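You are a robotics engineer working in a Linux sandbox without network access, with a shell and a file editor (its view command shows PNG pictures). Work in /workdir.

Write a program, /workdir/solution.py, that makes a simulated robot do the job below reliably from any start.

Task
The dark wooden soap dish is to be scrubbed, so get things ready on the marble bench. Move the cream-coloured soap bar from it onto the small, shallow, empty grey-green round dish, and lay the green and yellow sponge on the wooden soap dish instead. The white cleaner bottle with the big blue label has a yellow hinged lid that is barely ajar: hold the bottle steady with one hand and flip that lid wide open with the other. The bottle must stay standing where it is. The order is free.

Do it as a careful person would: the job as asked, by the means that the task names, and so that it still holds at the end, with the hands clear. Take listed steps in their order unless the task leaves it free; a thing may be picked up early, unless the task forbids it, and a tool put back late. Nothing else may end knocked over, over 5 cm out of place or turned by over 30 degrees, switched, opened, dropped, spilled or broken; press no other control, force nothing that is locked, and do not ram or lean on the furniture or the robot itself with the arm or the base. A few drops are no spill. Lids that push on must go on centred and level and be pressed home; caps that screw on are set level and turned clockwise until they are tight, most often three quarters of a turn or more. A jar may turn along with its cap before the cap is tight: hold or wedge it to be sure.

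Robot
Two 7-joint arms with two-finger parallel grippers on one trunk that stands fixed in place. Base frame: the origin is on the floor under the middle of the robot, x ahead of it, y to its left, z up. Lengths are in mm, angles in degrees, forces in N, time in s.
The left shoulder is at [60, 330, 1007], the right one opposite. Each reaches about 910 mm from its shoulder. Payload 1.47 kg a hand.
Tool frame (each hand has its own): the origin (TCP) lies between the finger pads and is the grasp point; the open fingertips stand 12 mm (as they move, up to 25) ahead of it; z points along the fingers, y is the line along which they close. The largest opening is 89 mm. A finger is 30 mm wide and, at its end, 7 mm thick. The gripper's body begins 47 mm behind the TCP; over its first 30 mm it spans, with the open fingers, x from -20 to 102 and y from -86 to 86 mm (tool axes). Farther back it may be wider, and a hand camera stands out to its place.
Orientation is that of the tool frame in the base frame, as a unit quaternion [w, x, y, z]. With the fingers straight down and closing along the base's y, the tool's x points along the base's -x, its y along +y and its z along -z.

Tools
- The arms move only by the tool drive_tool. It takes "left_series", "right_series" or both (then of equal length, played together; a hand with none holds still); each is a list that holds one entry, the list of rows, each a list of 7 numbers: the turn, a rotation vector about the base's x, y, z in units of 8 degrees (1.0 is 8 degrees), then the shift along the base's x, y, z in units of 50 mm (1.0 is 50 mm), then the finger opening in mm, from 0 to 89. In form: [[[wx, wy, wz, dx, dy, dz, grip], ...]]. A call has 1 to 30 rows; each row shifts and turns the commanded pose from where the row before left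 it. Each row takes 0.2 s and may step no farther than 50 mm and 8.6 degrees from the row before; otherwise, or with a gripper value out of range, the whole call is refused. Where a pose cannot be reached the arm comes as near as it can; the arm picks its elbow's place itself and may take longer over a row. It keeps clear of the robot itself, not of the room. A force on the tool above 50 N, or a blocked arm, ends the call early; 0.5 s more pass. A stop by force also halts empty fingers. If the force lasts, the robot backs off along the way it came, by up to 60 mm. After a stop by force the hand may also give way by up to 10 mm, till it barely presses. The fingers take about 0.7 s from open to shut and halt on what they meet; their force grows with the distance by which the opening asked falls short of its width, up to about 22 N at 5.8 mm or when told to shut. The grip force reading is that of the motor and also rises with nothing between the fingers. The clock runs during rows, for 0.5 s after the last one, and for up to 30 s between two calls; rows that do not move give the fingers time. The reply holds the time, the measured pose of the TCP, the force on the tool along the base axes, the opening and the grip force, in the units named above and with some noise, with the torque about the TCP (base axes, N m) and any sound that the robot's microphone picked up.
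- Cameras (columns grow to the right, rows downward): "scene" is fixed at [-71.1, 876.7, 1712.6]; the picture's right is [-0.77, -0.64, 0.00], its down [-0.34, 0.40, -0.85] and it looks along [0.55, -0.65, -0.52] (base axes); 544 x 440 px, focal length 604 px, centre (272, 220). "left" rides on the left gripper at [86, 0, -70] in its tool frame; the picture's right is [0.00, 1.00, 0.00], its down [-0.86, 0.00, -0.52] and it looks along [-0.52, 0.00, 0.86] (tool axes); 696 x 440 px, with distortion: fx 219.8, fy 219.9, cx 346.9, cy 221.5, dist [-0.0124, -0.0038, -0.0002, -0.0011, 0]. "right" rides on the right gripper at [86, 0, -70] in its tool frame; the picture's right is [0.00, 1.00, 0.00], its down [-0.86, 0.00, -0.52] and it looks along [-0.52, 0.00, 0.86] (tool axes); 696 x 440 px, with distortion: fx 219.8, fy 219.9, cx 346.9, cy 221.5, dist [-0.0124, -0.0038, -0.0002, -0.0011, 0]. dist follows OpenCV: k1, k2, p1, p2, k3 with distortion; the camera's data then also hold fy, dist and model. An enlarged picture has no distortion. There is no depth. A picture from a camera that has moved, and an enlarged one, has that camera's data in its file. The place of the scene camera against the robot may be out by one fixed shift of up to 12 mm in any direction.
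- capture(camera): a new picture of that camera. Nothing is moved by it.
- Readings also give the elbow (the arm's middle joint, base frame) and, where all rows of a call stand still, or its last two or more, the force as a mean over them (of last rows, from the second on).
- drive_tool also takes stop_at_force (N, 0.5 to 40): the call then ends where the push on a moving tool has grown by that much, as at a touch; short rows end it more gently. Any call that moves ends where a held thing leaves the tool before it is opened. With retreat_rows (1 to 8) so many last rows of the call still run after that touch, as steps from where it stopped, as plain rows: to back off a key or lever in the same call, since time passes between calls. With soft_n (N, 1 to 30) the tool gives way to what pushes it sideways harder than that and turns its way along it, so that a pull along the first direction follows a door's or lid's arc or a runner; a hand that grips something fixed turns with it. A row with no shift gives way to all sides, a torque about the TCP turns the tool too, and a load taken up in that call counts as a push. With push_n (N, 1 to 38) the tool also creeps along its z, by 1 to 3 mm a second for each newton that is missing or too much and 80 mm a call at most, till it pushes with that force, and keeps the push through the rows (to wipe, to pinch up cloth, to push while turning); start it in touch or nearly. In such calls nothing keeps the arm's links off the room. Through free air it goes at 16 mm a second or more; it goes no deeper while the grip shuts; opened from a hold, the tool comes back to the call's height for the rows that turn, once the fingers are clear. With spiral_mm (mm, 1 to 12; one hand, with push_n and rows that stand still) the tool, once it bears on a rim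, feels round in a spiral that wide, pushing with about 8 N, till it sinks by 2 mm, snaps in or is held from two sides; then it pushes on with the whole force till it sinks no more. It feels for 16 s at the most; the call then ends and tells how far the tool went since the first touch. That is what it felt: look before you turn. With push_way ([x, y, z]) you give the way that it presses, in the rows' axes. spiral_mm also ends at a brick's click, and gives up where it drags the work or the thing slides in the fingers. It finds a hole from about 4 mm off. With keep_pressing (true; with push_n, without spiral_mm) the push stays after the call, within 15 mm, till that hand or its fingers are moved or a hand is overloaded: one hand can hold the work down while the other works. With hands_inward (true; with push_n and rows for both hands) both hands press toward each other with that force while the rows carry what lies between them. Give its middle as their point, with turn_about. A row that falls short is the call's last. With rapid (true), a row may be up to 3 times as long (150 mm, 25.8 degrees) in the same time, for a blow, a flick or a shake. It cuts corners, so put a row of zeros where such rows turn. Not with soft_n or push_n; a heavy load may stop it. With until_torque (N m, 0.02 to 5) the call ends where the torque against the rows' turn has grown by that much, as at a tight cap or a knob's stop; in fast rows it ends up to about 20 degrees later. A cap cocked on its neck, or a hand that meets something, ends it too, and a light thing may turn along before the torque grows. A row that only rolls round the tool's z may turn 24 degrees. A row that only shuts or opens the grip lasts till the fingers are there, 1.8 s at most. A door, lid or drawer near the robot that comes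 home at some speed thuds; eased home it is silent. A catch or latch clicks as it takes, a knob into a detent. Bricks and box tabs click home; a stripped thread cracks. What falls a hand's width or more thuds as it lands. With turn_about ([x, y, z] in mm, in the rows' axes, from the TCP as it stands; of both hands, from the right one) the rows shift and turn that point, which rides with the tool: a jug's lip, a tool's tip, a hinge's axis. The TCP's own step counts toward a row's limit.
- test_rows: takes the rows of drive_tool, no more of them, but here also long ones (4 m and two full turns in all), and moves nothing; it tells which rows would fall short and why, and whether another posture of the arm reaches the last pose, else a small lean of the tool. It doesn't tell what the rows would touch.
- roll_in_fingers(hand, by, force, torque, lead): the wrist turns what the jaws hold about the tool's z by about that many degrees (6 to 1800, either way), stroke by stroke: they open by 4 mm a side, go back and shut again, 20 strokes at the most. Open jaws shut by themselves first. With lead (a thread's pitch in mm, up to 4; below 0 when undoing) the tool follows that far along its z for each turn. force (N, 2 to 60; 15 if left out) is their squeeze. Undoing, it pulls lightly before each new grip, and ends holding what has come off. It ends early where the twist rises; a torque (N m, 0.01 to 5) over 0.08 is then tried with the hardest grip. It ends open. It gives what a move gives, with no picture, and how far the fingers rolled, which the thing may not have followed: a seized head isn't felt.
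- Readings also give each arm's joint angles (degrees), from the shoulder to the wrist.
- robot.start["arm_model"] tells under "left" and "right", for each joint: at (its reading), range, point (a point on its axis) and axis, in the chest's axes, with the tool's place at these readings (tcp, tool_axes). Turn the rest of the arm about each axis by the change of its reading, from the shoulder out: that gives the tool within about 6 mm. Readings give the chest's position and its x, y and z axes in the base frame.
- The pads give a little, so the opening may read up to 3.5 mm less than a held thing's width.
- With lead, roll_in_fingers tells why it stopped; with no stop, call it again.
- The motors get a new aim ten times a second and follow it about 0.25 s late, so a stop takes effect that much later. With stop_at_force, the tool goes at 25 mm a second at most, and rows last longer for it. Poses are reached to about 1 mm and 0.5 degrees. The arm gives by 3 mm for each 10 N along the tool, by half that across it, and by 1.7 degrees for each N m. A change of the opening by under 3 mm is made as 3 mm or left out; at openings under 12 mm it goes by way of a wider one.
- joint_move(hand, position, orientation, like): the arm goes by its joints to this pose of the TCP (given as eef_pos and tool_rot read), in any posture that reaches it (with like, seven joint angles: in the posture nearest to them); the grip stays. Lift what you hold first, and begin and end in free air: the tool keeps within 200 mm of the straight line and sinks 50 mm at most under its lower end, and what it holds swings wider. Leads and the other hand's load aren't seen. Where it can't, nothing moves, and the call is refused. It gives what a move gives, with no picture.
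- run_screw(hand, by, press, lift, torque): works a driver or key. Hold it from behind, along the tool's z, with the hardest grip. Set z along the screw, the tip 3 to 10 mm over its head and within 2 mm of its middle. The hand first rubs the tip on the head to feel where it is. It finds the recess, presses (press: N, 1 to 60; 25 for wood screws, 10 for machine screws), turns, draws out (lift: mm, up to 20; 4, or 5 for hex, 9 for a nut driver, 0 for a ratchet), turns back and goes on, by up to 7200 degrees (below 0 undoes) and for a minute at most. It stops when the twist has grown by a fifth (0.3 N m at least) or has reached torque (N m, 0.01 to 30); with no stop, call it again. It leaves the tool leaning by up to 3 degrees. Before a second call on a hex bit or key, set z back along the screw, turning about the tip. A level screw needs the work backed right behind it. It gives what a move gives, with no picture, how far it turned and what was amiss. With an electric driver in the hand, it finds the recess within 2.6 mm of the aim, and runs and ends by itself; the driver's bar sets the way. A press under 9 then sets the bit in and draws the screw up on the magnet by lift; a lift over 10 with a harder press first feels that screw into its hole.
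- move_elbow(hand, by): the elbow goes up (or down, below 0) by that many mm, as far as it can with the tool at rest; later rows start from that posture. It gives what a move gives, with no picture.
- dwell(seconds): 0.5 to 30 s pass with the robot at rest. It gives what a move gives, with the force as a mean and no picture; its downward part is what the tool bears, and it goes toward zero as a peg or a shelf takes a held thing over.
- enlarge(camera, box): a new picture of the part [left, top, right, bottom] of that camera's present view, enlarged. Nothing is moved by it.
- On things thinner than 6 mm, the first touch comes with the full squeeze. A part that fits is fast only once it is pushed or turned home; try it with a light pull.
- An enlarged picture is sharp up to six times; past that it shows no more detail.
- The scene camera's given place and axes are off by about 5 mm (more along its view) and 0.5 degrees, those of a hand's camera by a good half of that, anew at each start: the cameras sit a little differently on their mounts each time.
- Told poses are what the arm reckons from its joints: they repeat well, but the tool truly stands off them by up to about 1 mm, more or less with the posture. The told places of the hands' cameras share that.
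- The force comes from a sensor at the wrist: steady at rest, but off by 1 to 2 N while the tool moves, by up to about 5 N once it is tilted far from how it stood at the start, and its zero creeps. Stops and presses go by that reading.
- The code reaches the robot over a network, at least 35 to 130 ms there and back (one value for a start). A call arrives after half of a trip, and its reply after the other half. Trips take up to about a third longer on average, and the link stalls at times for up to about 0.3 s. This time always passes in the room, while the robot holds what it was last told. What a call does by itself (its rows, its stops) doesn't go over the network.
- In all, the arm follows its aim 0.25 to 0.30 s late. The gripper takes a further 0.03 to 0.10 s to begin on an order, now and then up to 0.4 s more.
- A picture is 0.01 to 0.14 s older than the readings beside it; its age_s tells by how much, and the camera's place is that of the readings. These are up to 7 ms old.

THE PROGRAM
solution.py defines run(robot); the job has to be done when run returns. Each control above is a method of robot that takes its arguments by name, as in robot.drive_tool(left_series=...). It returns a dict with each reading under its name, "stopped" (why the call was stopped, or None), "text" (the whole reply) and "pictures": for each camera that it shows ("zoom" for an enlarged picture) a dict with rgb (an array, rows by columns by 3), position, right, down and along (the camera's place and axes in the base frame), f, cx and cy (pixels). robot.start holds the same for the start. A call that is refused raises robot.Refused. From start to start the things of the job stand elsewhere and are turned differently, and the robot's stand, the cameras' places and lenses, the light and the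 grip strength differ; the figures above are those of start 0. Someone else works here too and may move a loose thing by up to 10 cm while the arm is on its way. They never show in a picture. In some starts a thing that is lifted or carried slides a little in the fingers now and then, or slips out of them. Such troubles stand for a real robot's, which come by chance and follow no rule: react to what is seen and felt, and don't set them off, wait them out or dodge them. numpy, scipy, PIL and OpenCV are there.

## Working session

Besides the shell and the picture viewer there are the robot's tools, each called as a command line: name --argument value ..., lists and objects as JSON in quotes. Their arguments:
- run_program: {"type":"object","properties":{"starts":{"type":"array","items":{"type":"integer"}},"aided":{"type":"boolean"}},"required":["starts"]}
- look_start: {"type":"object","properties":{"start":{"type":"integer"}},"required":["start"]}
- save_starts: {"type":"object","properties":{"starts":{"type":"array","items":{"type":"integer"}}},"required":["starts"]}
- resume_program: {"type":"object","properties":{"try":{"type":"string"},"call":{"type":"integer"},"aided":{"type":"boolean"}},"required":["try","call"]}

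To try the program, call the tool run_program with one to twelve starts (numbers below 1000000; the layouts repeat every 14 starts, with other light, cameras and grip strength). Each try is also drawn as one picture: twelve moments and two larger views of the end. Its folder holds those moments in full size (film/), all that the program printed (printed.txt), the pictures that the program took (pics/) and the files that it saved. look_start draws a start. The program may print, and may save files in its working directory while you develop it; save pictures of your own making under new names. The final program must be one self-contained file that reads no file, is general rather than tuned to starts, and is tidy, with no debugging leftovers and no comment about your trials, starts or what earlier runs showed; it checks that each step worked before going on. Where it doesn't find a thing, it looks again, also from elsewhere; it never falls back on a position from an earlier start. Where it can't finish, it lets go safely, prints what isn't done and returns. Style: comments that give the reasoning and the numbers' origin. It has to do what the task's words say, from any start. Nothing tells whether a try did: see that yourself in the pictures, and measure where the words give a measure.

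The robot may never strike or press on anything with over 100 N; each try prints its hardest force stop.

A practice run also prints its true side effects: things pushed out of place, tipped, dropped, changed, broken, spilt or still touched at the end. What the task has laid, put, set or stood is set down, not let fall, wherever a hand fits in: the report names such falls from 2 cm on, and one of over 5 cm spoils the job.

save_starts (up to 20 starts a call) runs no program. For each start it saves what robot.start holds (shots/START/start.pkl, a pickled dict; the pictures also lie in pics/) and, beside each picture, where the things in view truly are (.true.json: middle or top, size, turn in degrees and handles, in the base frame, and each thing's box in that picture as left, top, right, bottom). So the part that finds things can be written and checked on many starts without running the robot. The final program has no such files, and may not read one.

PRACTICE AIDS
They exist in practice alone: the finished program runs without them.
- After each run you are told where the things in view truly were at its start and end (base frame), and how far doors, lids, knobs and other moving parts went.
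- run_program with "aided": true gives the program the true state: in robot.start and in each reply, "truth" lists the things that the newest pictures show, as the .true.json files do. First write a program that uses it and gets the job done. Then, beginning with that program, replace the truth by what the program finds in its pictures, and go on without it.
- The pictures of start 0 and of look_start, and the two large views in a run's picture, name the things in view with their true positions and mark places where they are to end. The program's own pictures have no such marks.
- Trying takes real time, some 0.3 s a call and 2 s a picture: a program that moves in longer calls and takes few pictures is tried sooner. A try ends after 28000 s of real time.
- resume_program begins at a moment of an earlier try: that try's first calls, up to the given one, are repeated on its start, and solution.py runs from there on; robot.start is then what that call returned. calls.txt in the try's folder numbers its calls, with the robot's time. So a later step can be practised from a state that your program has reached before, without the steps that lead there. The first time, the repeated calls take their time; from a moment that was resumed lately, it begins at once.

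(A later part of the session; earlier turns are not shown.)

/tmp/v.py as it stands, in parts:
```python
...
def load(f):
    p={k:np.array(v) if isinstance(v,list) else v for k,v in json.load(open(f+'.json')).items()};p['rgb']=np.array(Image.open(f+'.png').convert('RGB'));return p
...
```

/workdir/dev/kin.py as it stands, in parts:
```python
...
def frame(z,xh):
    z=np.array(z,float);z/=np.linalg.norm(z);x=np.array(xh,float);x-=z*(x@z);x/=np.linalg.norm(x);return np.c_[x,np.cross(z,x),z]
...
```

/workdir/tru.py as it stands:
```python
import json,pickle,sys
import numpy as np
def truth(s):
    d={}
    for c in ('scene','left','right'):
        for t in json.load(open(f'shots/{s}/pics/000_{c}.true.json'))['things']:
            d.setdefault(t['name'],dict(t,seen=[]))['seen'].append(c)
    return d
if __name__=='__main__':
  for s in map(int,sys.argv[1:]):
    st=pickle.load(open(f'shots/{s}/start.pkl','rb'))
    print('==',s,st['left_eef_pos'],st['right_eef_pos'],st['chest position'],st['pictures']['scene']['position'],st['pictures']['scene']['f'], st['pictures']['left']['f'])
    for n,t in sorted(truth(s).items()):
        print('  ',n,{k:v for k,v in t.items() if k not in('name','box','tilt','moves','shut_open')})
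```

View /tmp/m.png

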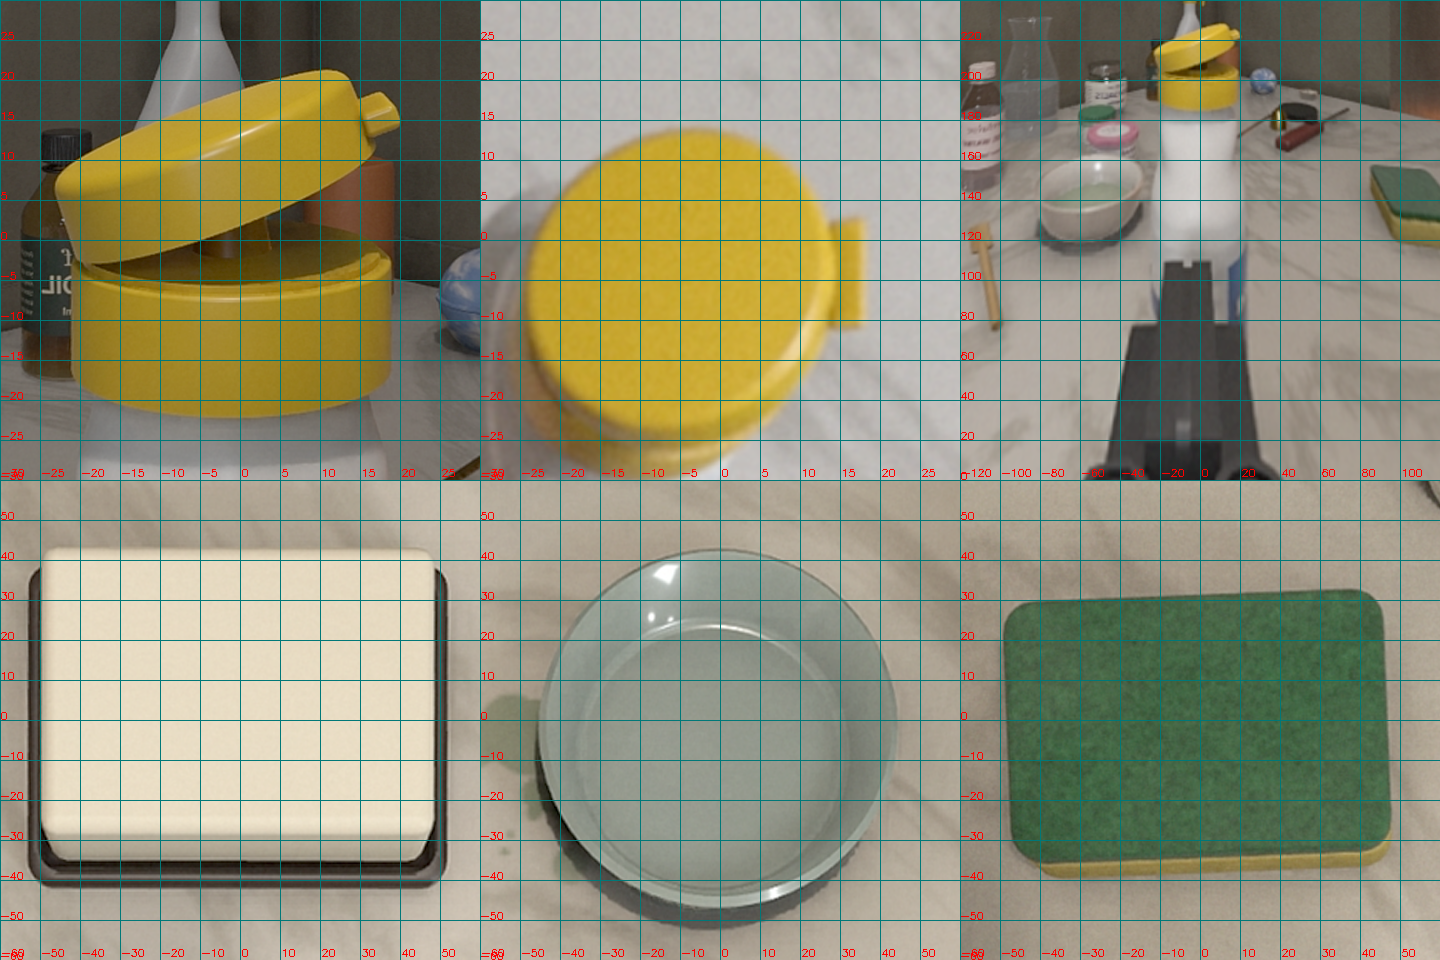

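```bash
cd /workdir; mkdir -p src; cat > src/a_head.py <<'E'
"""Soap onto the round dish, sponge onto the soap dish, and the cleaner's lid flipped open.

Lengths are in mm, angles in degrees, forces in N; poses are 4 x 4 matrices in the base frame.
"""
from dataclasses import dataclass, replace

import cv2
import numpy as np
from scipy import ndimage, optimize
from scipy.spatial.transform import Rotation

HANDS = ("left", "right")
OTHER = {"left": "right", "right": "left"}
SIDE = {"left": 1, "right": -1}

# The workplace and the things, as measured in enlarged pictures.
BENCH_Z = 840.0                      # height of the marble top
BENCH_FRONT = 500.0                  # x of its front edge
SIZE = {                             # length, width, height
    "soap": (93.0, 68.0, 34.0),
    "sponge": (95.0, 65.0, 32.0),
    "tray": (105.0, 80.0, 10.0),     # the dark wooden soap dish
    "dish": (90.0, 90.0, 20.0),      # the grey-green round dish
    "bottle": (46.0, 80.0, 205.0),   # its "length" runs from the hinge to the lid's tab
}
SEAT = {"tray": 5.0, "dish": 20.0}   # a load lies on the tray's floor, but on the dish's rim
CAP_RADIUS = 20.0
HINGE_HEIGHT = 207.0                 # over the bench, at the back of the cap
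LID_STOP = 150.0                     # the lid's angle when it is wide open

OPEN = 89.0                          # the widest opening of the fingers


class Retry(Exception):
    """A step did not go as planned; the hands are to be freed and the bench looked at anew."""


@dataclass
class Thing:
    name: str
    x: float
    y: float
    z: float                         # of its underside
    yaw: float                       # direction of its length
    lid: float = 0.0                 # the bottle's lid angle

    @property
    def pose(self):
        return pose([self.x, self.y, self.z], about("z", self.yaw))

    def distance(self, other):
        return float(np.hypot(self.x - other.x, self.y - other.y))


# ---------------------------------------------------------------- geometry

def about(axis, angle):
    """Rotation matrices about a base axis, for one angle or an array of them."""
    angle = np.radians(np.asarray(angle, float))
    vectors = angle.reshape(-1, 1) * np.eye(3)["xyz".index(axis)]
    return Rotation.from_rotvec(vectors).as_matrix().reshape(angle.shape + (3, 3))


def vector(x, y, z):
    return np.stack(np.broadcast_arrays(x, y, z), -1).astype(float)


def pose(position=(0, 0, 0), rotation=np.eye(3)):
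    position = np.asarray(position, float)
    out = np.zeros(np.broadcast_shapes(position.shape[:-1], rotation.shape[:-2]) + (4, 4))
    out[..., :3, :3], out[..., :3, 3], out[..., 3, 3] = rotation, position, 1
    return out


def aim(azimuth, pitch, roll=0):
    """A tool that points toward azimuth and down by pitch; at roll 0 its camera is on top."""
    return about("z", azimuth) @ about("y", 90 + np.asarray(pitch)) @ about("z", 180 + np.asarray(roll))


def raised(poses, by):
    return pose(vector(0, 0, by)) @ poses


def backed(poses, by):
    """The same poses drawn back along the fingers."""
    return poses @ pose(vector(0, 0, -np.asarray(by)))


def carried(poses, points):
    """Points given in the frame of each pose, in the base frame."""
    return np.asarray(points, float) @ np.swapaxes(poses[..., :3, :3], -1, -2) + poses[..., None, :3, 3]


def wrap(angle, period=360.0):
    return (angle + period / 2) % period - period / 2


def between(a, b, steps):
    """The straight way from poses a to poses b, without a; the steps are the first axis."""
    a, b = np.broadcast_arrays(a, b)
    turn = b[..., :3, :3] @ np.swapaxes(a[..., :3, :3], -1, -2)
    turn = Rotation.from_matrix(turn.reshape(-1, 3, 3)).as_rotvec()
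    return np.array([
        pose(a[..., :3, 3] + s * (b[..., :3, 3] - a[..., :3, 3]),
             Rotation.from_rotvec(s * turn).as_matrix().reshape(a.shape[:-2] + (3, 3)) @ a[..., :3, :3])
        for s in np.arange(1, steps + 1) / steps])


def combinations(*choices):
    return [grid.ravel() for grid in np.meshgrid(*choices, indexing="ij")]


E
cat > src/b_arm.py <<'E'
# ---------------------------------------------------------------- the robot's body

def fingertip(opening):
    """How far the fingertips stand ahead of the TCP: 25 shut, 20.5 at 60 mm, 12 wide open."""
    return 25 - 13 * (opening / OPEN) ** 2.7


def finger_balls(opening):
    """Balls (x, y, z, radius; tool frame) that cover the two finger plates."""
    return np.array([(x, side * (opening / 2 + 6), fingertip(opening) - back, 8)
                     for side in (-1, 1) for x in (-8, 8) for back in (7, 19, 31)])


def hand_balls(opening):
    """Balls that cover the rest of the hand, whose outline was taken with the other hand's camera."""
    tip = fingertip(opening)
    balls = [(0, side * (opening / 2 + out), tip - back, 14)                  # knuckles
             for side in (-1, 1) for out, back in ((13, 44), (24, 60), (30, 76))]
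    balls += [(x, y, -57, 13) for x in (-14, 14) for y in (-38, -13, 13, 38)]   # palm
    balls += [(0, y, z, r) for y in (-22, 22) for z, r in ((-82, 32), (-118, 36))]
    balls += [(0, 0, -155, 43), (0, 0, -200, 46), (0, 0, -250, 52)]           # flange and last link
    balls += [(-42, 0, -100, 30)]                                             # box under the body
    balls += [(90, 0, -81, 21), (62, 0, -102, 12)]                            # camera and its stalk
    return np.array(balls)


def load_balls(name):
    """Balls that cover the soap or the sponge, in its own frame."""
    length, width, height = SIZE[name]
    r = height / 2
    return np.array([(x * (length / 2 - r + 3), y * (width / 2 - r + 3), r, r)
                     for x in (-1, 0, 1) for y in (-1, 1)])


def placed(poses, balls):
    centres = carried(poses, balls[:, :3])
    return np.concatenate([centres, np.broadcast_to(balls[:, 3:], centres.shape[:-1] + (1,))], -1)


class Arm:
    """Kinematics of one arm, for many postures at once."""

    def __init__(self, start, hand):
        model = start["arm_model"][hand]
        origin, axes = np.array(start["chest position"]), np.array(start["chest axes"])
        self.side = SIDE[hand]
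        self.zero = np.array(model["at"])
        self.points = np.array(model["point"]) @ axes + origin
        self.axes = np.array(model["axis"]) @ axes
        self.axes /= np.linalg.norm(self.axes, axis=1, keepdims=True)
        self.tool = pose(np.array(model["tcp"]) @ axes + origin,
                         Rotation.from_matrix((np.array(model["tool_axes"]) @ axes).T).as_matrix())
        # Stay 6 degrees off the stops, short of a straight elbow (joint 4 at 23), and with the
        # wrist (joint 6) bent so little that the camera cannot meet the forearm.
        self.low, self.high = np.array(model["range"]).T + [[6], [-6]]
        self.low[3], self.high[3], self.high[5] = 40, 160, 105

    def chain(self, q):
        """Tool poses, and a point and the direction of each joint's axis."""
        angle = np.radians(q - self.zero)[..., None, None]
        rotation, shift = np.broadcast_to(np.eye(3), q.shape[:-1] + (3, 3)), 0
        points, axes = [], []
        for i in range(7):
            points.append(rotation @ self.points[i] + shift)
            axes.append(rotation @ self.axes[i])
            k, a = np.cross(np.eye(3), self.axes[i]), angle[..., i, :, :]
            rotation = rotation @ (np.eye(3) + np.sin(a) * k + (1 - np.cos(a)) * (k @ k))
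            shift = points[i] - rotation @ self.points[i]
        return pose(shift, rotation) @ self.tool, np.stack(points, -2), np.stack(axes, -2)

    def solve(self, goals, q, steps, free=np.ones(7)):
        """Least-change steps toward the goals, which is how drive_tool moves the joints too."""
        lever = 200.0                # a radian of turn weighs as much as this many mm
        for _ in range(steps):
            tool, points, axes = self.chain(q)
            twist = np.cross(tool[:, :3, :3], goals[..., :3, :3], axis=-2).sum(-1) / 2
            miss = np.concatenate([goals[..., :3, 3] - tool[:, :3, 3], lever * twist], -1)
            rates = np.concatenate([np.cross(axes, tool[:, None, :3, 3] - points), lever * axes], -1)
            rates = rates * free[:, None]
            change = np.degrees(rates @ np.linalg.solve(
                rates.transpose(0, 2, 1) @ rates + 100 * np.eye(6), miss[..., None]))[..., 0]
            q = q + change * 30 / np.maximum(30, np.abs(change).max(1, keepdims=True))
        facing = (tool[:, :3, :3] * goals[..., :3, :3]).sum((-1, -2)) > 2.9
        return q, facing & (np.linalg.norm(miss, axis=1) < 2)

    def allowed(self, q):
        return ((q >= self.low) & (q <= self.high)).all(-1)

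    def postures(self, goals):
        """Elbow-up postures for the goals: the wrist bent either way, the elbow swung or not.

        Returns the index of the goal and the joint angles of each posture found.
        """
        index, swing, bend = combinations(np.arange(len(goals)), (-35, 0, 35), (-1, 1))
        goals = goals[index]
        wrist = backed(goals, 250)[:, :2, 3] - self.points[0, :2]
        q = np.zeros((len(index), 7))
        q[:, 0] = -self.side * np.degrees(np.arctan2(wrist[:, 1], wrist[:, 0])) - swing
        q[:, 1:4] = vector(15, swing, 100)
        # Seed the wrist with the z-y-z angles from the straight wrist to the goal.
        straight = self.chain(q)[0][:, :3, :3]
        r = straight.transpose(0, 2, 1) @ goals[:, :3, :3]
        q[:, 4] = -self.side * np.degrees(np.arctan2(-bend * r[:, 1, 2], -bend * r[:, 0, 2]))
        q[:, 5] = bend * np.degrees(np.arccos(np.clip(r[:, 2, 2], -1, 1)))
        q[:, 6] = -self.side * np.degrees(np.arctan2(-bend * r[:, 2, 1], bend * r[:, 2, 0]))
        q, reached = self.solve(goals, q, 14, free=np.array([1, 1, 0, 1, 1, 1, 1]))
        q[:, [4, 6]] = wrap(q[:, [4, 6]])
        good = reached & self.allowed(q)
        return index[good], q[good]

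    def balls(self, q, opening):
        """Balls that cover the arm and hand, and those of the fingers apart."""
        tool, points, _ = self.chain(q)
        shoulder, elbow, wrist = points[..., 0, :], points[..., 3, :], points[..., 5, :]
        centres = [(shoulder + elbow) / 2] + [elbow + s * (wrist - elbow) for s in np.linspace(0, 1, 7)]
        centres = np.stack(centres, -2)
        radii = np.array([70, 80, 70, 62, 58, 58, 60, 64.0])[:, None]
        links = np.concatenate([centres, np.broadcast_to(radii, centres.shape[:-1] + (1,))], -1)
        return np.concatenate([links, placed(tool, hand_balls(opening))], -2), placed(tool, finger_balls(opening))


E
cat > /tmp/t.py <<'E'
exec(open('src/a_head.py').read()+open('src/b_arm.py').read())
import pickle,time
np.set_printoptions(precision=1,suppress=True,linewidth=200)
st=pickle.load(open('shots/0/start.pkl','rb'))
for h in HANDS:
    A=Arm(st,h)
    rng=np.random.default_rng(0)
    q=rng.uniform([-40,-30,0,50,-160,-80,-160],[60,50,0,150,160,100,160],(500,7))
    G=A.chain(q)[0];t=time.time()
    i,qq=A.postures(G)
    hit=np.unique(i[np.abs(qq-q[i]).max(1)<3])
    print(h,len(np.unique(i)),len(hit),len(i),time.time()-t)
E
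python3 /tmp/t.py
```

```text
left 499 461 2205 0.10049200057983398
right 499 461 2205 0.09544491767883301
```

```bash
cd /workdir; cat > /tmp/t.py <<'E'
exec(open('src/a_head.py').read()+open('src/b_arm.py').read())
np.set_printoptions(precision=0,suppress=True,linewidth=200)
def cloud():
    a=np.stack(combinations(np.linspace(-15.5,15.5,17),np.linspace(0,7,4),np.linspace(-38,0,20)),1)
    b=np.stack(combinations(np.linspace(-10,10,11),np.linspace(7,13,4),np.linspace(-38,-10,15)),1)
    c=np.stack(combinations(np.linspace(-14,14,7),np.linspace(-3,17,6),np.linspace(0,40,9)),1); c=np.c_[c[:,0],c[:,1]+c[:,2]*.7,-40-c[:,2]]
    return np.r_[a,b,c]
F=cloud()
def orient(a,p,rho):
    z=aim(180+a,p)[:,2]; n=np.array([-np.sin(np.radians(rho)),0,np.cos(np.radians(rho))]); n-=z*(n@z); n/=np.linalg.norm(n)
    y=-n; return np.c_[np.cross(y,z),y,z]
def radius(phi): return np.interp(phi,[14,45,150],[34,31,31])
for rho in (20,30):
 for p in (0,10,20,30,40):
  out=[]
  for a in (0,15,30,45,60,75,90,105,120):
    R=orient(a,p,rho); b=-R[0]; bx,bz=np.array([b[0],b[2]])/np.hypot(b[0],b[2])
    nose=np.array([15.5*np.clip(bx/.7,-1,1),0,-8*np.clip(1-bz/.7,0,1)])
    P0=(F-nose)@R.T
    base=[];th=[];rr=[]
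    for phi in np.r_[14,np.arange(20,146,5)]:
        P=P0+radius(phi)*np.array([np.cos(np.radians(phi)),0,np.sin(np.radians(phi))])
        rad=np.hypot(P[:,0]-20,P[:,1])
        base.append(min(np.hypot(np.maximum(rad-20,0),np.maximum(P[:,2]+1.5,0)).min(),np.hypot(np.maximum(rad-5,0),np.maximum(P[:,2]-6,0)).min()))
        ro=np.hypot(P[:,0],P[:,2]);al=np.degrees(np.arctan2(P[:,2],P[:,0]))
        ins=((ro-20)**2+P[:,1]**2<400)
        k=np.argmax(np.where(ins,al,-99));th.append(al[k]-phi);rr.append(ro[k])
    out.append('%d|%2d %2d r%2d'%(min(base),th[0]+14,th[-1],rr[-1]))
  print(rho,'p%2d'%p,'  '.join(out))
E
python3 /tmp/t.py
```

```text
20 p 0 0|13 17 r16  0|14 19 r17  0|14 16 r15  1|14 10 r26  3|15 10 r27  3|15 10 r26  2|14  9 r17  1|16 15 r22  0|20 19 r26
20 p10 0|13 10 r26  0|14 14 r28  2|14 13 r27  2|14  9 r26  2|14 10 r26  2|15 11 r26  1|17 11 r25  1|20 10 r23  0|28 13 r26
20 p20 3|14  9 r25  2|14 12 r27  2|15 12 r27  3|15  8 r25  2|16 10 r25  1|17 12 r25  0|20 13 r24  0|25 12 r23  0|34 11 r22
20 p30 3|16  6 r24  2|16 10 r26  3|16  9 r26  3|17  6 r24  2|18  9 r25  1|19 12 r25  0|23 15 r24  0|28 14 r23  0|39 13 r22
20 p40 4|17  4 r24  3|17  7 r25  3|18  7 r25  4|18  4 r24  3|19  8 r24  1|23 12 r24  0|25 15 r23  0|31 15 r23  0|42 15 r23
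30 p 0 0|14 17 r16  0|15 20 r16  0|15 14 r28  2|16  9 r26  3|16  8 r26  3|16  8 r26  3|16  6 r24  3|17 11 r28  2|20 14 r24
30 p10 0|13 10 r26  0|15 15 r28  1|15 14 r27  2|16  9 r25  3|16  8 r25  2|16  9 r25  2|17  9 r24  2|20  7 r22  2|28  9 r33
30 p20 3|14  9 r25  1|15 13 r26  2|15 12 r26  3|15  8 r25  3|16  8 r25  2|17 10 r24  1|20 11 r23  1|25 10 r22  1|34  9 r21
30 p30 3|16  6 r24  2|16 11 r26  2|16 10 r25  3|17  6 r24  3|18  7 r24  2|20 10 r24  0|23 12 r23  0|28 11 r22  0|39 11 r21
30 p40 4|17  4 r24  3|17  8 r25  3|18  7 r25  4|19  3 r24  3|20  6 r24  2|22 10 r23  0|25 13 r22  0|31 12 r22  0|42 11 r21
```

```bash
cd /workdir; cat > src/c_plan.py <<'E'
# ---------------------------------------------------------------- planning

def box_gap(balls, frame, centre, size):
    """The least distance from the balls (last axis but one) to a box given in frame."""
    local = (balls[..., :3] - frame[:3, 3]) @ frame[:3, :3] - centre
    outside = np.maximum(np.abs(local) - np.array(size) / 2, 0)
    return (np.sqrt((outside * outside).sum(-1)) - balls[..., 3]).min(-1)


def ball_gap(balls, others):
    a, b = balls[..., :3].astype(np.float32), others[:, :3].astype(np.float32)
    squares = (a * a).sum(-1)[..., None] + (b * b).sum(-1) - 2 * a @ b.T
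    return ((np.sqrt(np.maximum(squares, 0)) - others[:, 3].astype(np.float32)).min(-1) - balls[..., 3]).min(-1)


def boxes(thing):
    """Boxes (name, centre, size; in the thing's frame) that hold it."""
    length, width, height = SIZE[thing.name]
    if thing.name != "bottle":
        return [(thing.name, (0, 0, height / 2), (length, width, height))]
    # The bottle narrows to its neck from 150 mm up. A raised lid stands up to 45 mm over
    # the hinge and, wide open, reaches 42 mm behind it.
    back, top = (25, 230) if thing.lid < 30 else (62, 235 if thing.lid > 130 else 252)
    return [("bottle", (0, 0, 82), (length, width, 164)), ("bottle", (0, 0, 175), (42, 60, 22)),
            ("cap", ((25 - back) / 2, 0, (185 + top) / 2), (25 + back, 42, top - 185))]


@dataclass
class Leg:
    """A stretch of a planned motion, for many candidates at once."""
    poses: np.ndarray                # steps x candidates x 4 x 4
    opening: float
    touches: tuple = ()              # what the fingers and the load may come close to
    load: np.ndarray = None          # candidates x balls x 4, in the tool frame


class Room:
    """What an arm has to keep clear of: the bench, the things, the clutter and the other arm."""

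    # The gap that must be kept, and the gap from which on nothing more is gained. The tall
    # bottle would topple, so it gets more room than the flat things.
    GAPS = {"bottle": (7, 45), "cap": (7, 45), "arm": (20, 70), "clutter": (-15, 35)}
    FLAT = (3, 22)

    def __init__(self, things, clutter, other_arm):
        self.things, self.clutter, self.other_arm = things, clutter, other_arm

    def gaps(self, balls, skip=()):
        if "bench" not in skip:
            yield "bench", (balls[..., 2] - balls[..., 3]).min(-1) - BENCH_Z
        for thing in self.things.values():
            for name, centre, size in boxes(thing):
                if name not in skip:
                    yield name, box_gap(balls, thing.pose, centre, size)
        if self.clutter is not None:
            yield "clutter", self.clutter.gap(balls)
        if self.other_arm is not None:
            yield "arm", ball_gap(balls, self.other_arm)

    def crowding(self, arm, q, opening, touches=(), load=None):
        """Per obstacle, how much too near the arm comes: 0 with room to spare, 1 at the limit."""
        body, fingers = arm.balls(q, opening)
        if load is not None:
            tool = arm.chain(q)[0]
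            fingers = np.concatenate(
                [fingers, np.concatenate([carried(tool, load[..., :3]), load[..., 3:]], -1)], -2)
        out = {}
        for name, gap in [*self.gaps(body), *self.gaps(fingers, touches)]:
            least, ample = self.GAPS.get(name, self.FLAT)
            out[name] = np.maximum(out.get(name, 0), (ample - gap) / (ample - least))
        return out

    def rate(self, arm, index, q, legs):
        """Follow candidates (index) through the legs from postures q.

        Returns the rows of q that get through, their costs and their last postures.
        """
        rows, cost, worst = np.arange(len(q)), np.zeros(len(q)), {}
        for leg in legs:
            for goals in leg.poses:
                if not len(rows):
                    return rows, cost[rows], q
                before = q
                q, good = arm.solve(goals[index[rows]], q, 4)
                step = np.abs(q - before).max(1)
                good &= arm.allowed(q) & (step < 45)       # a larger step is a wrist flipping over
                # A stretched elbow and a straight wrist both make the arm's answer uncertain.
                near = {"stretch": (60 - q[:, 3]) / 25, "straight": (22 - np.abs(q[:, 5])) / 22}
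                near.update(self.crowding(arm, q, leg.opening, leg.touches,
                                          None if leg.load is None else leg.load[index[rows]]))
                for name, value in near.items():
                    seen = worst.setdefault(name, np.zeros(len(cost)))
                    seen[rows] = np.maximum(seen[rows], value)
                    good &= value <= 1
                cost[rows] += step / 400
                rows, q = rows[good], q[good]
        for name, seen in worst.items():
            cost += (3 if name in self.GAPS else 1) * seen ** 2
        return rows, cost[rows], q


@dataclass
class Plan:
    hand: str
    cost: float
    posture: np.ndarray              # the joint angles in which to begin
    grasp: np.ndarray = None         # the tool's pose in the thing's frame
    way: np.ndarray = None           # the tool poses through which a load is carried
    goal: Thing = None


STAND_OFF = 110.0                    # a hand looks at its work from this far back along the fingers
SQUEEZE = {"soap": 55.0, "sponge": 45.0}


def grasps(name):
    """Grasps across the width, leaning along the length by up to 50 degrees for more reach."""
    azimuth, lean, roll = combinations((0, 180), np.arange(0, 51, 10), (0, 180))
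    # The fingers' lowest corner stays 9 mm over the underside, and so 4 mm over the tray's rim.
    sunk = fingertip(SQUEEZE[name] if name == "sponge" else SIZE[name][1])
    height = 9 + sunk * np.cos(np.radians(lean)) + 15.5 * np.sin(np.radians(lean))
    return pose(vector(0, 0, height), aim(azimuth, 90 - lean, roll)), lean / 100


def carry_ways(rng, thing, goal, count):
    """Random ways for the thing to the goal: lifted, over two points, and above the goal.

    What slips from a low hand lands softly where it was, so height costs, and so does
    coming near the bench's edge. Returns poses (4 x count), the goal's yaws and the costs.
    """
    if np.isnan(goal.yaw):
        turn = rng.uniform(-180, 180, count)
    else:
        turn = wrap(goal.yaw - thing.yaw, 180) + 180 * rng.choice([-1, 0, 0, 1], count)
    low = max(thing.z + 20, goal.z + 15, BENCH_Z + 30)
    height = low + rng.choice([0, 0, 0, 0, 25, 90, 230], count)
    start, end = np.array([thing.x, thing.y]), np.array([goal.x, goal.y])
    spread = rng.choice([0, 0.1, 0.25], count)[:, None] * (thing.distance(goal) + 100)
    detour = rng.normal(size=(count, 2)) * spread
    poses, least_x = [], min(thing.x, goal.x)
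    for share, z in ((0, low), (1 / 3, height), (2 / 3, height), (1, low)):
        xy, yaw = np.tile(start + share * (end - start), (count, 1)), thing.yaw + share * turn
        if 0 < share < 1:
            xy += detour + rng.normal(size=(count, 2)) * spread / 2
            yaw += rng.normal(size=count) * spread[:, 0] / 5
        least_x = np.minimum(least_x, xy[:, 0])
        poses.append(pose(vector(xy[:, 0], xy[:, 1], z), about("z", yaw)))
    poses = np.array(poses)
    length = np.linalg.norm(np.diff(poses[..., :3, 3], axis=0), axis=-1).sum(0)
    cost = length / 500 + (height - low) / 40 + np.maximum(0, BENCH_FRONT + 60 - least_x) / 12
    return poses, thing.yaw + turn, cost


def plan_carry(room, arm, thing, goal, grasp, postures, base_cost, count):
    """The best way to carry the thing, held in one of the grasps, and set it down at the goal.

    Returns the cost, the number of the grasp, the tool's way and the goal, or None.
    """
    rng = np.random.default_rng(0)
    pick = rng.integers(len(postures), size=count)
    way, yaw, cost = carry_ways(rng, thing, goal, count)
    way = way @ grasp[pick]
    down = pose([goal.x, goal.y, goal.z], about("z", yaw)) @ grasp[pick]
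    load = placed(np.linalg.inv(grasp[pick]), load_balls(thing.name))
    steps = int(np.clip(thing.distance(goal) / 130 + 2, 3, 6))
    held, close = SQUEEZE[thing.name], (thing.name, "bench", "tray", "dish")
    legs = [Leg(way[:1], held, close, load)]
    legs += [Leg(between(a, b, steps), held, (thing.name,), load) for a, b in zip(way, way[1:])]
    legs += [Leg(down[None], held, close, load), Leg(between(down, backed(down, 80), 2), OPEN, close)]
    others = Room({k: v for k, v in room.things.items() if k != thing.name}, room.clutter, room.other_arm)
    rows, rated, _ = others.rate(arm, np.arange(count), postures[pick], legs)
    if not len(rows):
        return None
    total = rated + cost[rows] + base_cost[pick[rows]]
    best = rows[total.argmin()]
    return total.min(), pick[best], way[:, best], replace(goal, yaw=yaw[best])


def plan_move(room, arm, hand, thing, goal, count=1500):
    """Choose grasp, posture and way together, since the grasp decides how far the arm reaches."""
    grasp, cost = grasps(thing.name)
    at = thing.pose @ grasp
    index, first = arm.postures(backed(at, STAND_OFF))
    legs = [Leg(between(backed(at, STAND_OFF), at, 3), OPEN, (thing.name, "bench", "tray", "dish"))]
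    rows, rated, q = room.rate(arm, index, first, legs)
    if not len(rows):
        return None
    index, first = index[rows], first[rows]
    found = plan_carry(room, arm, thing, goal, grasp[index], q, rated + cost[index], count)
    if found is None:
        return None
    total, row, way, goal = found
    return Plan(hand, total, first[row], grasp[index[row]], way, goal)


HOLD_STAND_OFF = 115.0


def holds():
    """Grasps on the bottle's straight part, across its thickness or, less gladly, its width."""
    azimuth, pitch, roll, height = combinations((0, 90, 180, 270), (0, 15, 30), (0, 180), (90, 125))
    wide = azimuth % 180 == 0
    # Across the thickness the TCP stops short of the middle, to keep the palm off the bottle.
    short = np.where(wide, 0, 12) + pitch / 2
    tool = pose(vector(0, 0, height), aim(azimuth, pitch, roll))
    return pose(about("z", azimuth) @ vector(-short, 0, 0)[..., None] @ [1]) @ tool, 2.5 * wide + pitch / 60


def hinge(bottle):
    """The hinge's frame: x toward the shut lid's tab, y along the hinge, z up."""
    return bottle.pose @ pose([-CAP_RADIUS, 0, HINGE_HEIGHT])


def flips():
    """Ways to use one finger of the open hand as a spatula under the lid.

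    Its pad faces up and 30 degrees toward the hinge, and an edge of it, the nose, goes into
    the gap: the tip when the hand comes from the front, a long edge when it comes from the
    side. Coming from the front the finger has to slope down, to pass over the cap later.
    Returns the tool poses with the nose at the hinge, and their costs.
    """
    side, extra, finger = combinations(np.arange(-120, 121, 15), (-12, 0, 10), (-1, 1))
    pitch = np.maximum(0, 32 * np.cos(np.radians(side)) + extra)
    z = aim(180 + side, pitch)[..., 2]
    normal = np.array([-0.5, 0, 0.866])
    normal = normal - z * (z @ normal)[:, None]
    y = -finger[:, None] * normal / np.linalg.norm(normal, axis=1, keepdims=True)
    rotation = np.stack([np.cross(y, z), y, z], -1)
    inward = -rotation[:, 0, [0, 2]] / np.linalg.norm(rotation[:, 0, [0, 2]], axis=1, keepdims=True)
    nose = vector(15.5 * np.clip(inward[:, 0] / 0.7, -1, 1), finger * OPEN / 2,
                  fingertip(OPEN) - 8 * np.clip(1 - inward[:, 1] / 0.7, 0, 1))
    return pose(rotation=rotation) @ pose(-nose), np.maximum(0, np.abs(side) - 60) / 40 + np.abs(extra) / 30


def nose_at(bottle, flip, radius, angle):
    """The tool poses that put the nose at this radius and angle about the hinge."""
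    angle = np.radians(angle)
    return hinge(bottle) @ pose(vector(radius * np.cos(angle), 0, radius * np.sin(angle))) @ flip


def flip_ready(bottle, flip):
    """Where the flipping hand waits and looks: in front of the gap and well back from it."""
    return backed(nose_at(bottle, flip, 58, 9), 60)


def rate_flips(room, arm, bottle, flip, index, q):
    sweep = np.array([nose_at(bottle, flip, r, a) for r, a in ((58, 9), (34, 16), (31, 60), (31, 100), (31, 145))])
    away = raised(sweep[-1], 45)
    legs = [Leg(sweep, OPEN, ("cap",)), Leg(np.array([away, backed(away, 70)]), OPEN, ("cap",))]
    return room.rate(arm, index, q, legs)


def plan_flip(room, arms, bottle):
    """The best pair of a hold for one hand and a flip for the other, or None."""
    (hold, hold_cost), (flip, flip_cost) = holds(), flips()
    alone, best = Room(room.things, room.clutter, None), None
    for holder in HANDS:
        flipper, at = OTHER[holder], bottle.pose @ hold
        index, first = arms[holder].postures(backed(at, HOLD_STAND_OFF))
        legs = [Leg(between(backed(at, HOLD_STAND_OFF), at, 3), OPEN, ("bottle",))]
        rows, rated, held = alone.rate(arms[holder], index, first, legs)
        rated = rated + hold_cost[index[rows]]
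        which, ready = arms[flipper].postures(flip_ready(bottle, flip))
        usable = rate_flips(alone, arms[flipper], bottle, flip, which, ready)[0]
        which, ready = which[usable], ready[usable]
        for k in np.argsort(rated)[:12]:
            both = Room(room.things, room.clutter, np.concatenate(arms[holder].balls(held[k], 60)))
            ok, cost, _ = rate_flips(both, arms[flipper], bottle, flip, which, ready)
            cost = cost + flip_cost[which[ok]] + rated[k]
            if len(ok) and (best is None or cost.min() < best[0].cost):
                row = ok[cost.argmin()]
                best = (Plan(holder, cost.min(), first[rows[k]], hold[index[rows[k]]]),
                        Plan(flipper, cost.min(), ready[row], flip[which[row]]))
    return best


def plan_transit(room, arm, start, end, opening, attempt):
    """A clear way in joint space, straight or over one random posture; None if there is none."""
    rng = np.random.default_rng(attempt)
    spread = rng.uniform(0.1, 1, (300, 1)) * [25, 30, 20, 25, 40, 40, 40]
    via = (start + end) / 2 + rng.normal(size=(300, 7)) * spread
    via[:, 1] -= rng.uniform(0, 30, 300)                   # leaning back lifts the hand
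    via[0] = (start + end) / 2
    via = np.clip(via, np.minimum(arm.low, start), np.maximum(arm.high, start))
    share = np.linspace(0, 1, 11)[1:, None, None]
    q = np.concatenate([start + share * (via - start), via + share * (end - via)])
    ends = room.crowding(arm, np.array([start, end]), opening)
    cost = (np.abs(via - start).max(1) + np.abs(end - via).max(1)) / 200
    cost[0] -= 0.15 if attempt == 0 else -9
    for name, value in room.crowding(arm, q, opening).items():
        value = value.max(0).clip(0)
        cost += np.where(value > max(0.8, ends[name].max() + 0.02), np.inf, 3 * value ** 2)
    if not np.isfinite(cost.min()):
        return None
    return [start, end] if cost.argmin() == 0 else [start, via[cost.argmin()], end]


E
cat > dev/offline.py <<'E'
import sys,pickle,time
sys.path.insert(0,'/workdir')
exec(''.join(open('/workdir/src/'+f).read() for f in ('a_head.py','b_arm.py','c_plan.py')))
from tru import truth
np.set_printoptions(precision=1,suppress=True,linewidth=200)
exec(open('/workdir/dev/fromtruth.py').read())
def desc(P):
    z=P[:3,2]; return 'az %.0f pitch %.0f cam %s'%(np.degrees(np.arctan2(z[1],z[0])),np.degrees(np.arcsin(-z[2])),P[:3,0].round(1))
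E
cat > dev/fromtruth.py <<'E'
def from_truth(T):
    out={}
    for n,t in T.items():
        k={'soap bar':'soap','trinket dish':'dish','soap dish':'tray','cream cleaner':'bottle','sponge':'sponge'}.get(n)
        if not k: continue
        x,y,z=t['centre']
        if k=='sponge':
            c=np.array(t['corners'])[:,:2];e=[c[1]-c[0],c[2]-c[1]];e=max(e,key=np.linalg.norm)
            out[k]=Thing(k,x,y,z-16,np.degrees(np.arctan2(e[1],e[0])))
        else:
            out[k]=Thing(k,x,y,t['foot_top_z'][0],t['yaw']-90)
    if 'bottle' in out and 'cream cleaner flip lid' in T: out['bottle'].lid=T['cream cleaner flip lid']['now']
    return out
E
cat > /tmp/t.py <<'E'
exec(open('dev/offline.py').read())
for s in range(14):
    st=pickle.load(open(f'shots/{s}/start.pkl','rb'));A={h:Arm(st,h) for h in HANDS}
    T=from_truth(truth(s));room=Room(T,None,None);print('==',s,'front',wrap(T['bottle'].yaw))
    for name,to in (('soap','dish'),('sponge','tray')):
        d=T[to];goal=Thing(name,d.x,d.y,d.z+SEAT[to],d.yaw if to=='tray' else np.nan)
        for h in HANDS:
            t=time.time();p=plan_move(room,A[h],h,T[name],goal)
            if p: print(' ',name,h,'%.1f %.1fs'%(p.cost,time.time()-t),desc(T[name].pose@p.grasp),'->',desc(p.goal.pose@p.grasp),p.way[1:3,:3,3].round().ravel());g=p.goal
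        T[name]=g if g.name==name else replace(goal)
    t=time.time();r=plan_flip(room,A,T['bottle'])
    if r: print('  hold',r[0].hand,'%.1f %.1fs'%(r[0].cost,time.time()-t),desc(r[0].grasp),r[0].grasp[:3,3],'flip',desc(r[1].grasp),r[0].posture.round(),r[1].posture.round())
E
python3 /tmp/t.py
```

```text
== 0 front 134.0
  soap right 0.7 0.4s az 90 pitch 80 cam [-0.   1.   0.2] -> az 47 pitch 80 cam [0.7 0.7 0.2] [ 673. -207.  905.  717. -213.  905.]
  sponge left 12.3 0.3s az 56 pitch 60 cam [0.5 0.7 0.5] -> az -90 pitch 60 cam [ 0.  -0.9  0.5] [ 605.  180. 1137.  595.    4. 1137.]
  sponge right 8.7 0.3s az 56 pitch 40 cam [0.4 0.5 0.8] -> az 90 pitch 40 cam [-0.   0.6  0.8] [565. 203. 931. 544.  -2. 931.]
== 1 front -175.0
  soap right 0.9 0.3s az 90 pitch 70 cam [ 0.  -0.9 -0.3] -> az 32 pitch 70 cam [-0.8 -0.5 -0.3] [ 726. -226.  907.  771. -253.  907.]
== 2 front -164.0
  soap right 0.8 0.3s az 90 pitch 70 cam [ 0.  -0.9 -0.3] -> az 49 pitch 70 cam [-0.6 -0.7 -0.3] [ 683. -173.  907.  737. -197.  907.]
  sponge left 1.4 0.3s az -142 pitch 60 cam [-0.7 -0.5  0.5] -> az -90 pitch 60 cam [ 0.  -0.9  0.5] [570.  56. 907. 572. -71. 907.]
  sponge right 1.3 0.4s az 38 pitch 70 cam [0.7 0.6 0.3] -> az 90 pitch 70 cam [-0.   0.9  0.3] [586.  93. 906. 608. -28. 906.]
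== 3 front -48.0
  soap right 0.8 0.3s az 90 pitch 70 cam [ 0.  -0.9 -0.3] -> az 53 pitch 70 cam [-0.6 -0.7 -0.3] [ 681. -272.  907.  731. -295.  907.]
== 4 front -99.0
  soap right 0.7 0.4s az 90 pitch 80 cam [-0.   1.   0.2] -> az 36 pitch 80 cam [0.8 0.6 0.2] [ 673. -207.  905.  717. -213.  905.]
  sponge left 10.9 0.2s az 37 pitch 60 cam [0.7 0.5 0.5] -> az -90 pitch 60 cam [ 0.  -0.9  0.5] [ 649.  122. 1137.  614.  -26. 1137.]
== 5 front -19.0
  soap right 1.1 0.3s az 90 pitch 60 cam [ 0.  -0.9 -0.5] -> az 34 pitch 60 cam [-0.7 -0.5 -0.5] [ 693. -225.  908.  756. -249.  908.]
  sponge right 2.2 0.3s az -20 pitch 60 cam [ 0.8 -0.3  0.5] -> az 90 pitch 60 cam [0.  0.9 0.5] [ 564.  -45.  907.  562. -132.  907.]
== 6 front -173.0
  soap right 0.9 0.3s az 90 pitch 70 cam [ 0.  -0.9 -0.3] -> az 36 pitch 70 cam [-0.8 -0.6 -0.3] [680. -27. 907. 729. -53. 907.]
  sponge left 7.1 0.2s az 93 pitch 90 cam [ 0. -1. -0.] -> az 90 pitch 90 cam [ 0. -1. -0.] [571. 232. 902. 525. 227. 902.]
== 7 front -154.0
  soap right 0.7 0.3s az 90 pitch 80 cam [-0.   1.   0.2] -> az 43 pitch 80 cam [0.7 0.7 0.2] [ 674. -220.  905.  717. -241.  905.]
  sponge left 2.6 0.4s az -16 pitch 60 cam [ 0.8 -0.2  0.5] -> az -90 pitch 60 cam [ 0.  -0.9  0.5] [599.  98. 907. 615. -51. 907.]
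== 8 front -148.0
  soap right 0.8 0.3s az 90 pitch 70 cam [-0.   0.9  0.3] -> az 51 pitch 70 cam [0.6 0.7 0.3] [ 682. -220.  907.  734. -240.  907.]
== 9 front -121.0
  soap right 0.9 0.3s az 90 pitch 70 cam [ 0.  -0.9 -0.3] -> az 32 pitch 70 cam [-0.8 -0.5 -0.3] [ 689. -172.  907.  748. -194.  907.]
  sponge left 10.4 0.2s az -10 pitch 50 cam [ 0.8 -0.1  0.6] -> az -90 pitch 50 cam [ 0.  -0.8  0.6] [ 708.  281. 1137.  666.   67. 1137.]
== 10 front 120.0
  soap right 0.9 0.3s az 90 pitch 70 cam [ 0.  -0.9 -0.3] -> az 19 pitch 70 cam [-0.9 -0.3 -0.3] [ 723. -257.  907.  767. -263.  907.]
== 11 front -28.0
  soap right 1.0 0.3s az 90 pitch 70 cam [ 0.  -0.9 -0.3] -> az 19 pitch 70 cam [-0.9 -0.3 -0.3] [ 694. -224.  907.  758. -247.  907.]
  sponge right 7.2 0.2s az 21 pitch 40 cam [0.6 0.2 0.8] -> az 90 pitch 40 cam [-0.   0.6  0.8] [592.  43. 931. 557. -67. 931.]
== 12 front -172.0
  soap right 1.0 0.3s az 90 pitch 60 cam [-0.   0.9  0.5] -> az 34 pitch 60 cam [0.7 0.5 0.5] [ 729. -227.  908.  779. -253.  908.]
== 13 front 79.0
  soap right 0.8 0.3s az 90 pitch 70 cam [ 0.  -0.9 -0.3] -> az 53 pitch 70 cam [-0.6 -0.7 -0.3] [ 683. -220.  907.  736. -241.  907.]
  sponge right 5.6 0.3s az 71 pitch 60 cam [0.3 0.8 0.5] -> az 90 pitch 60 cam [-0.   0.9  0.5] [ 733.   57.  907.  697. -100.  907.]
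```

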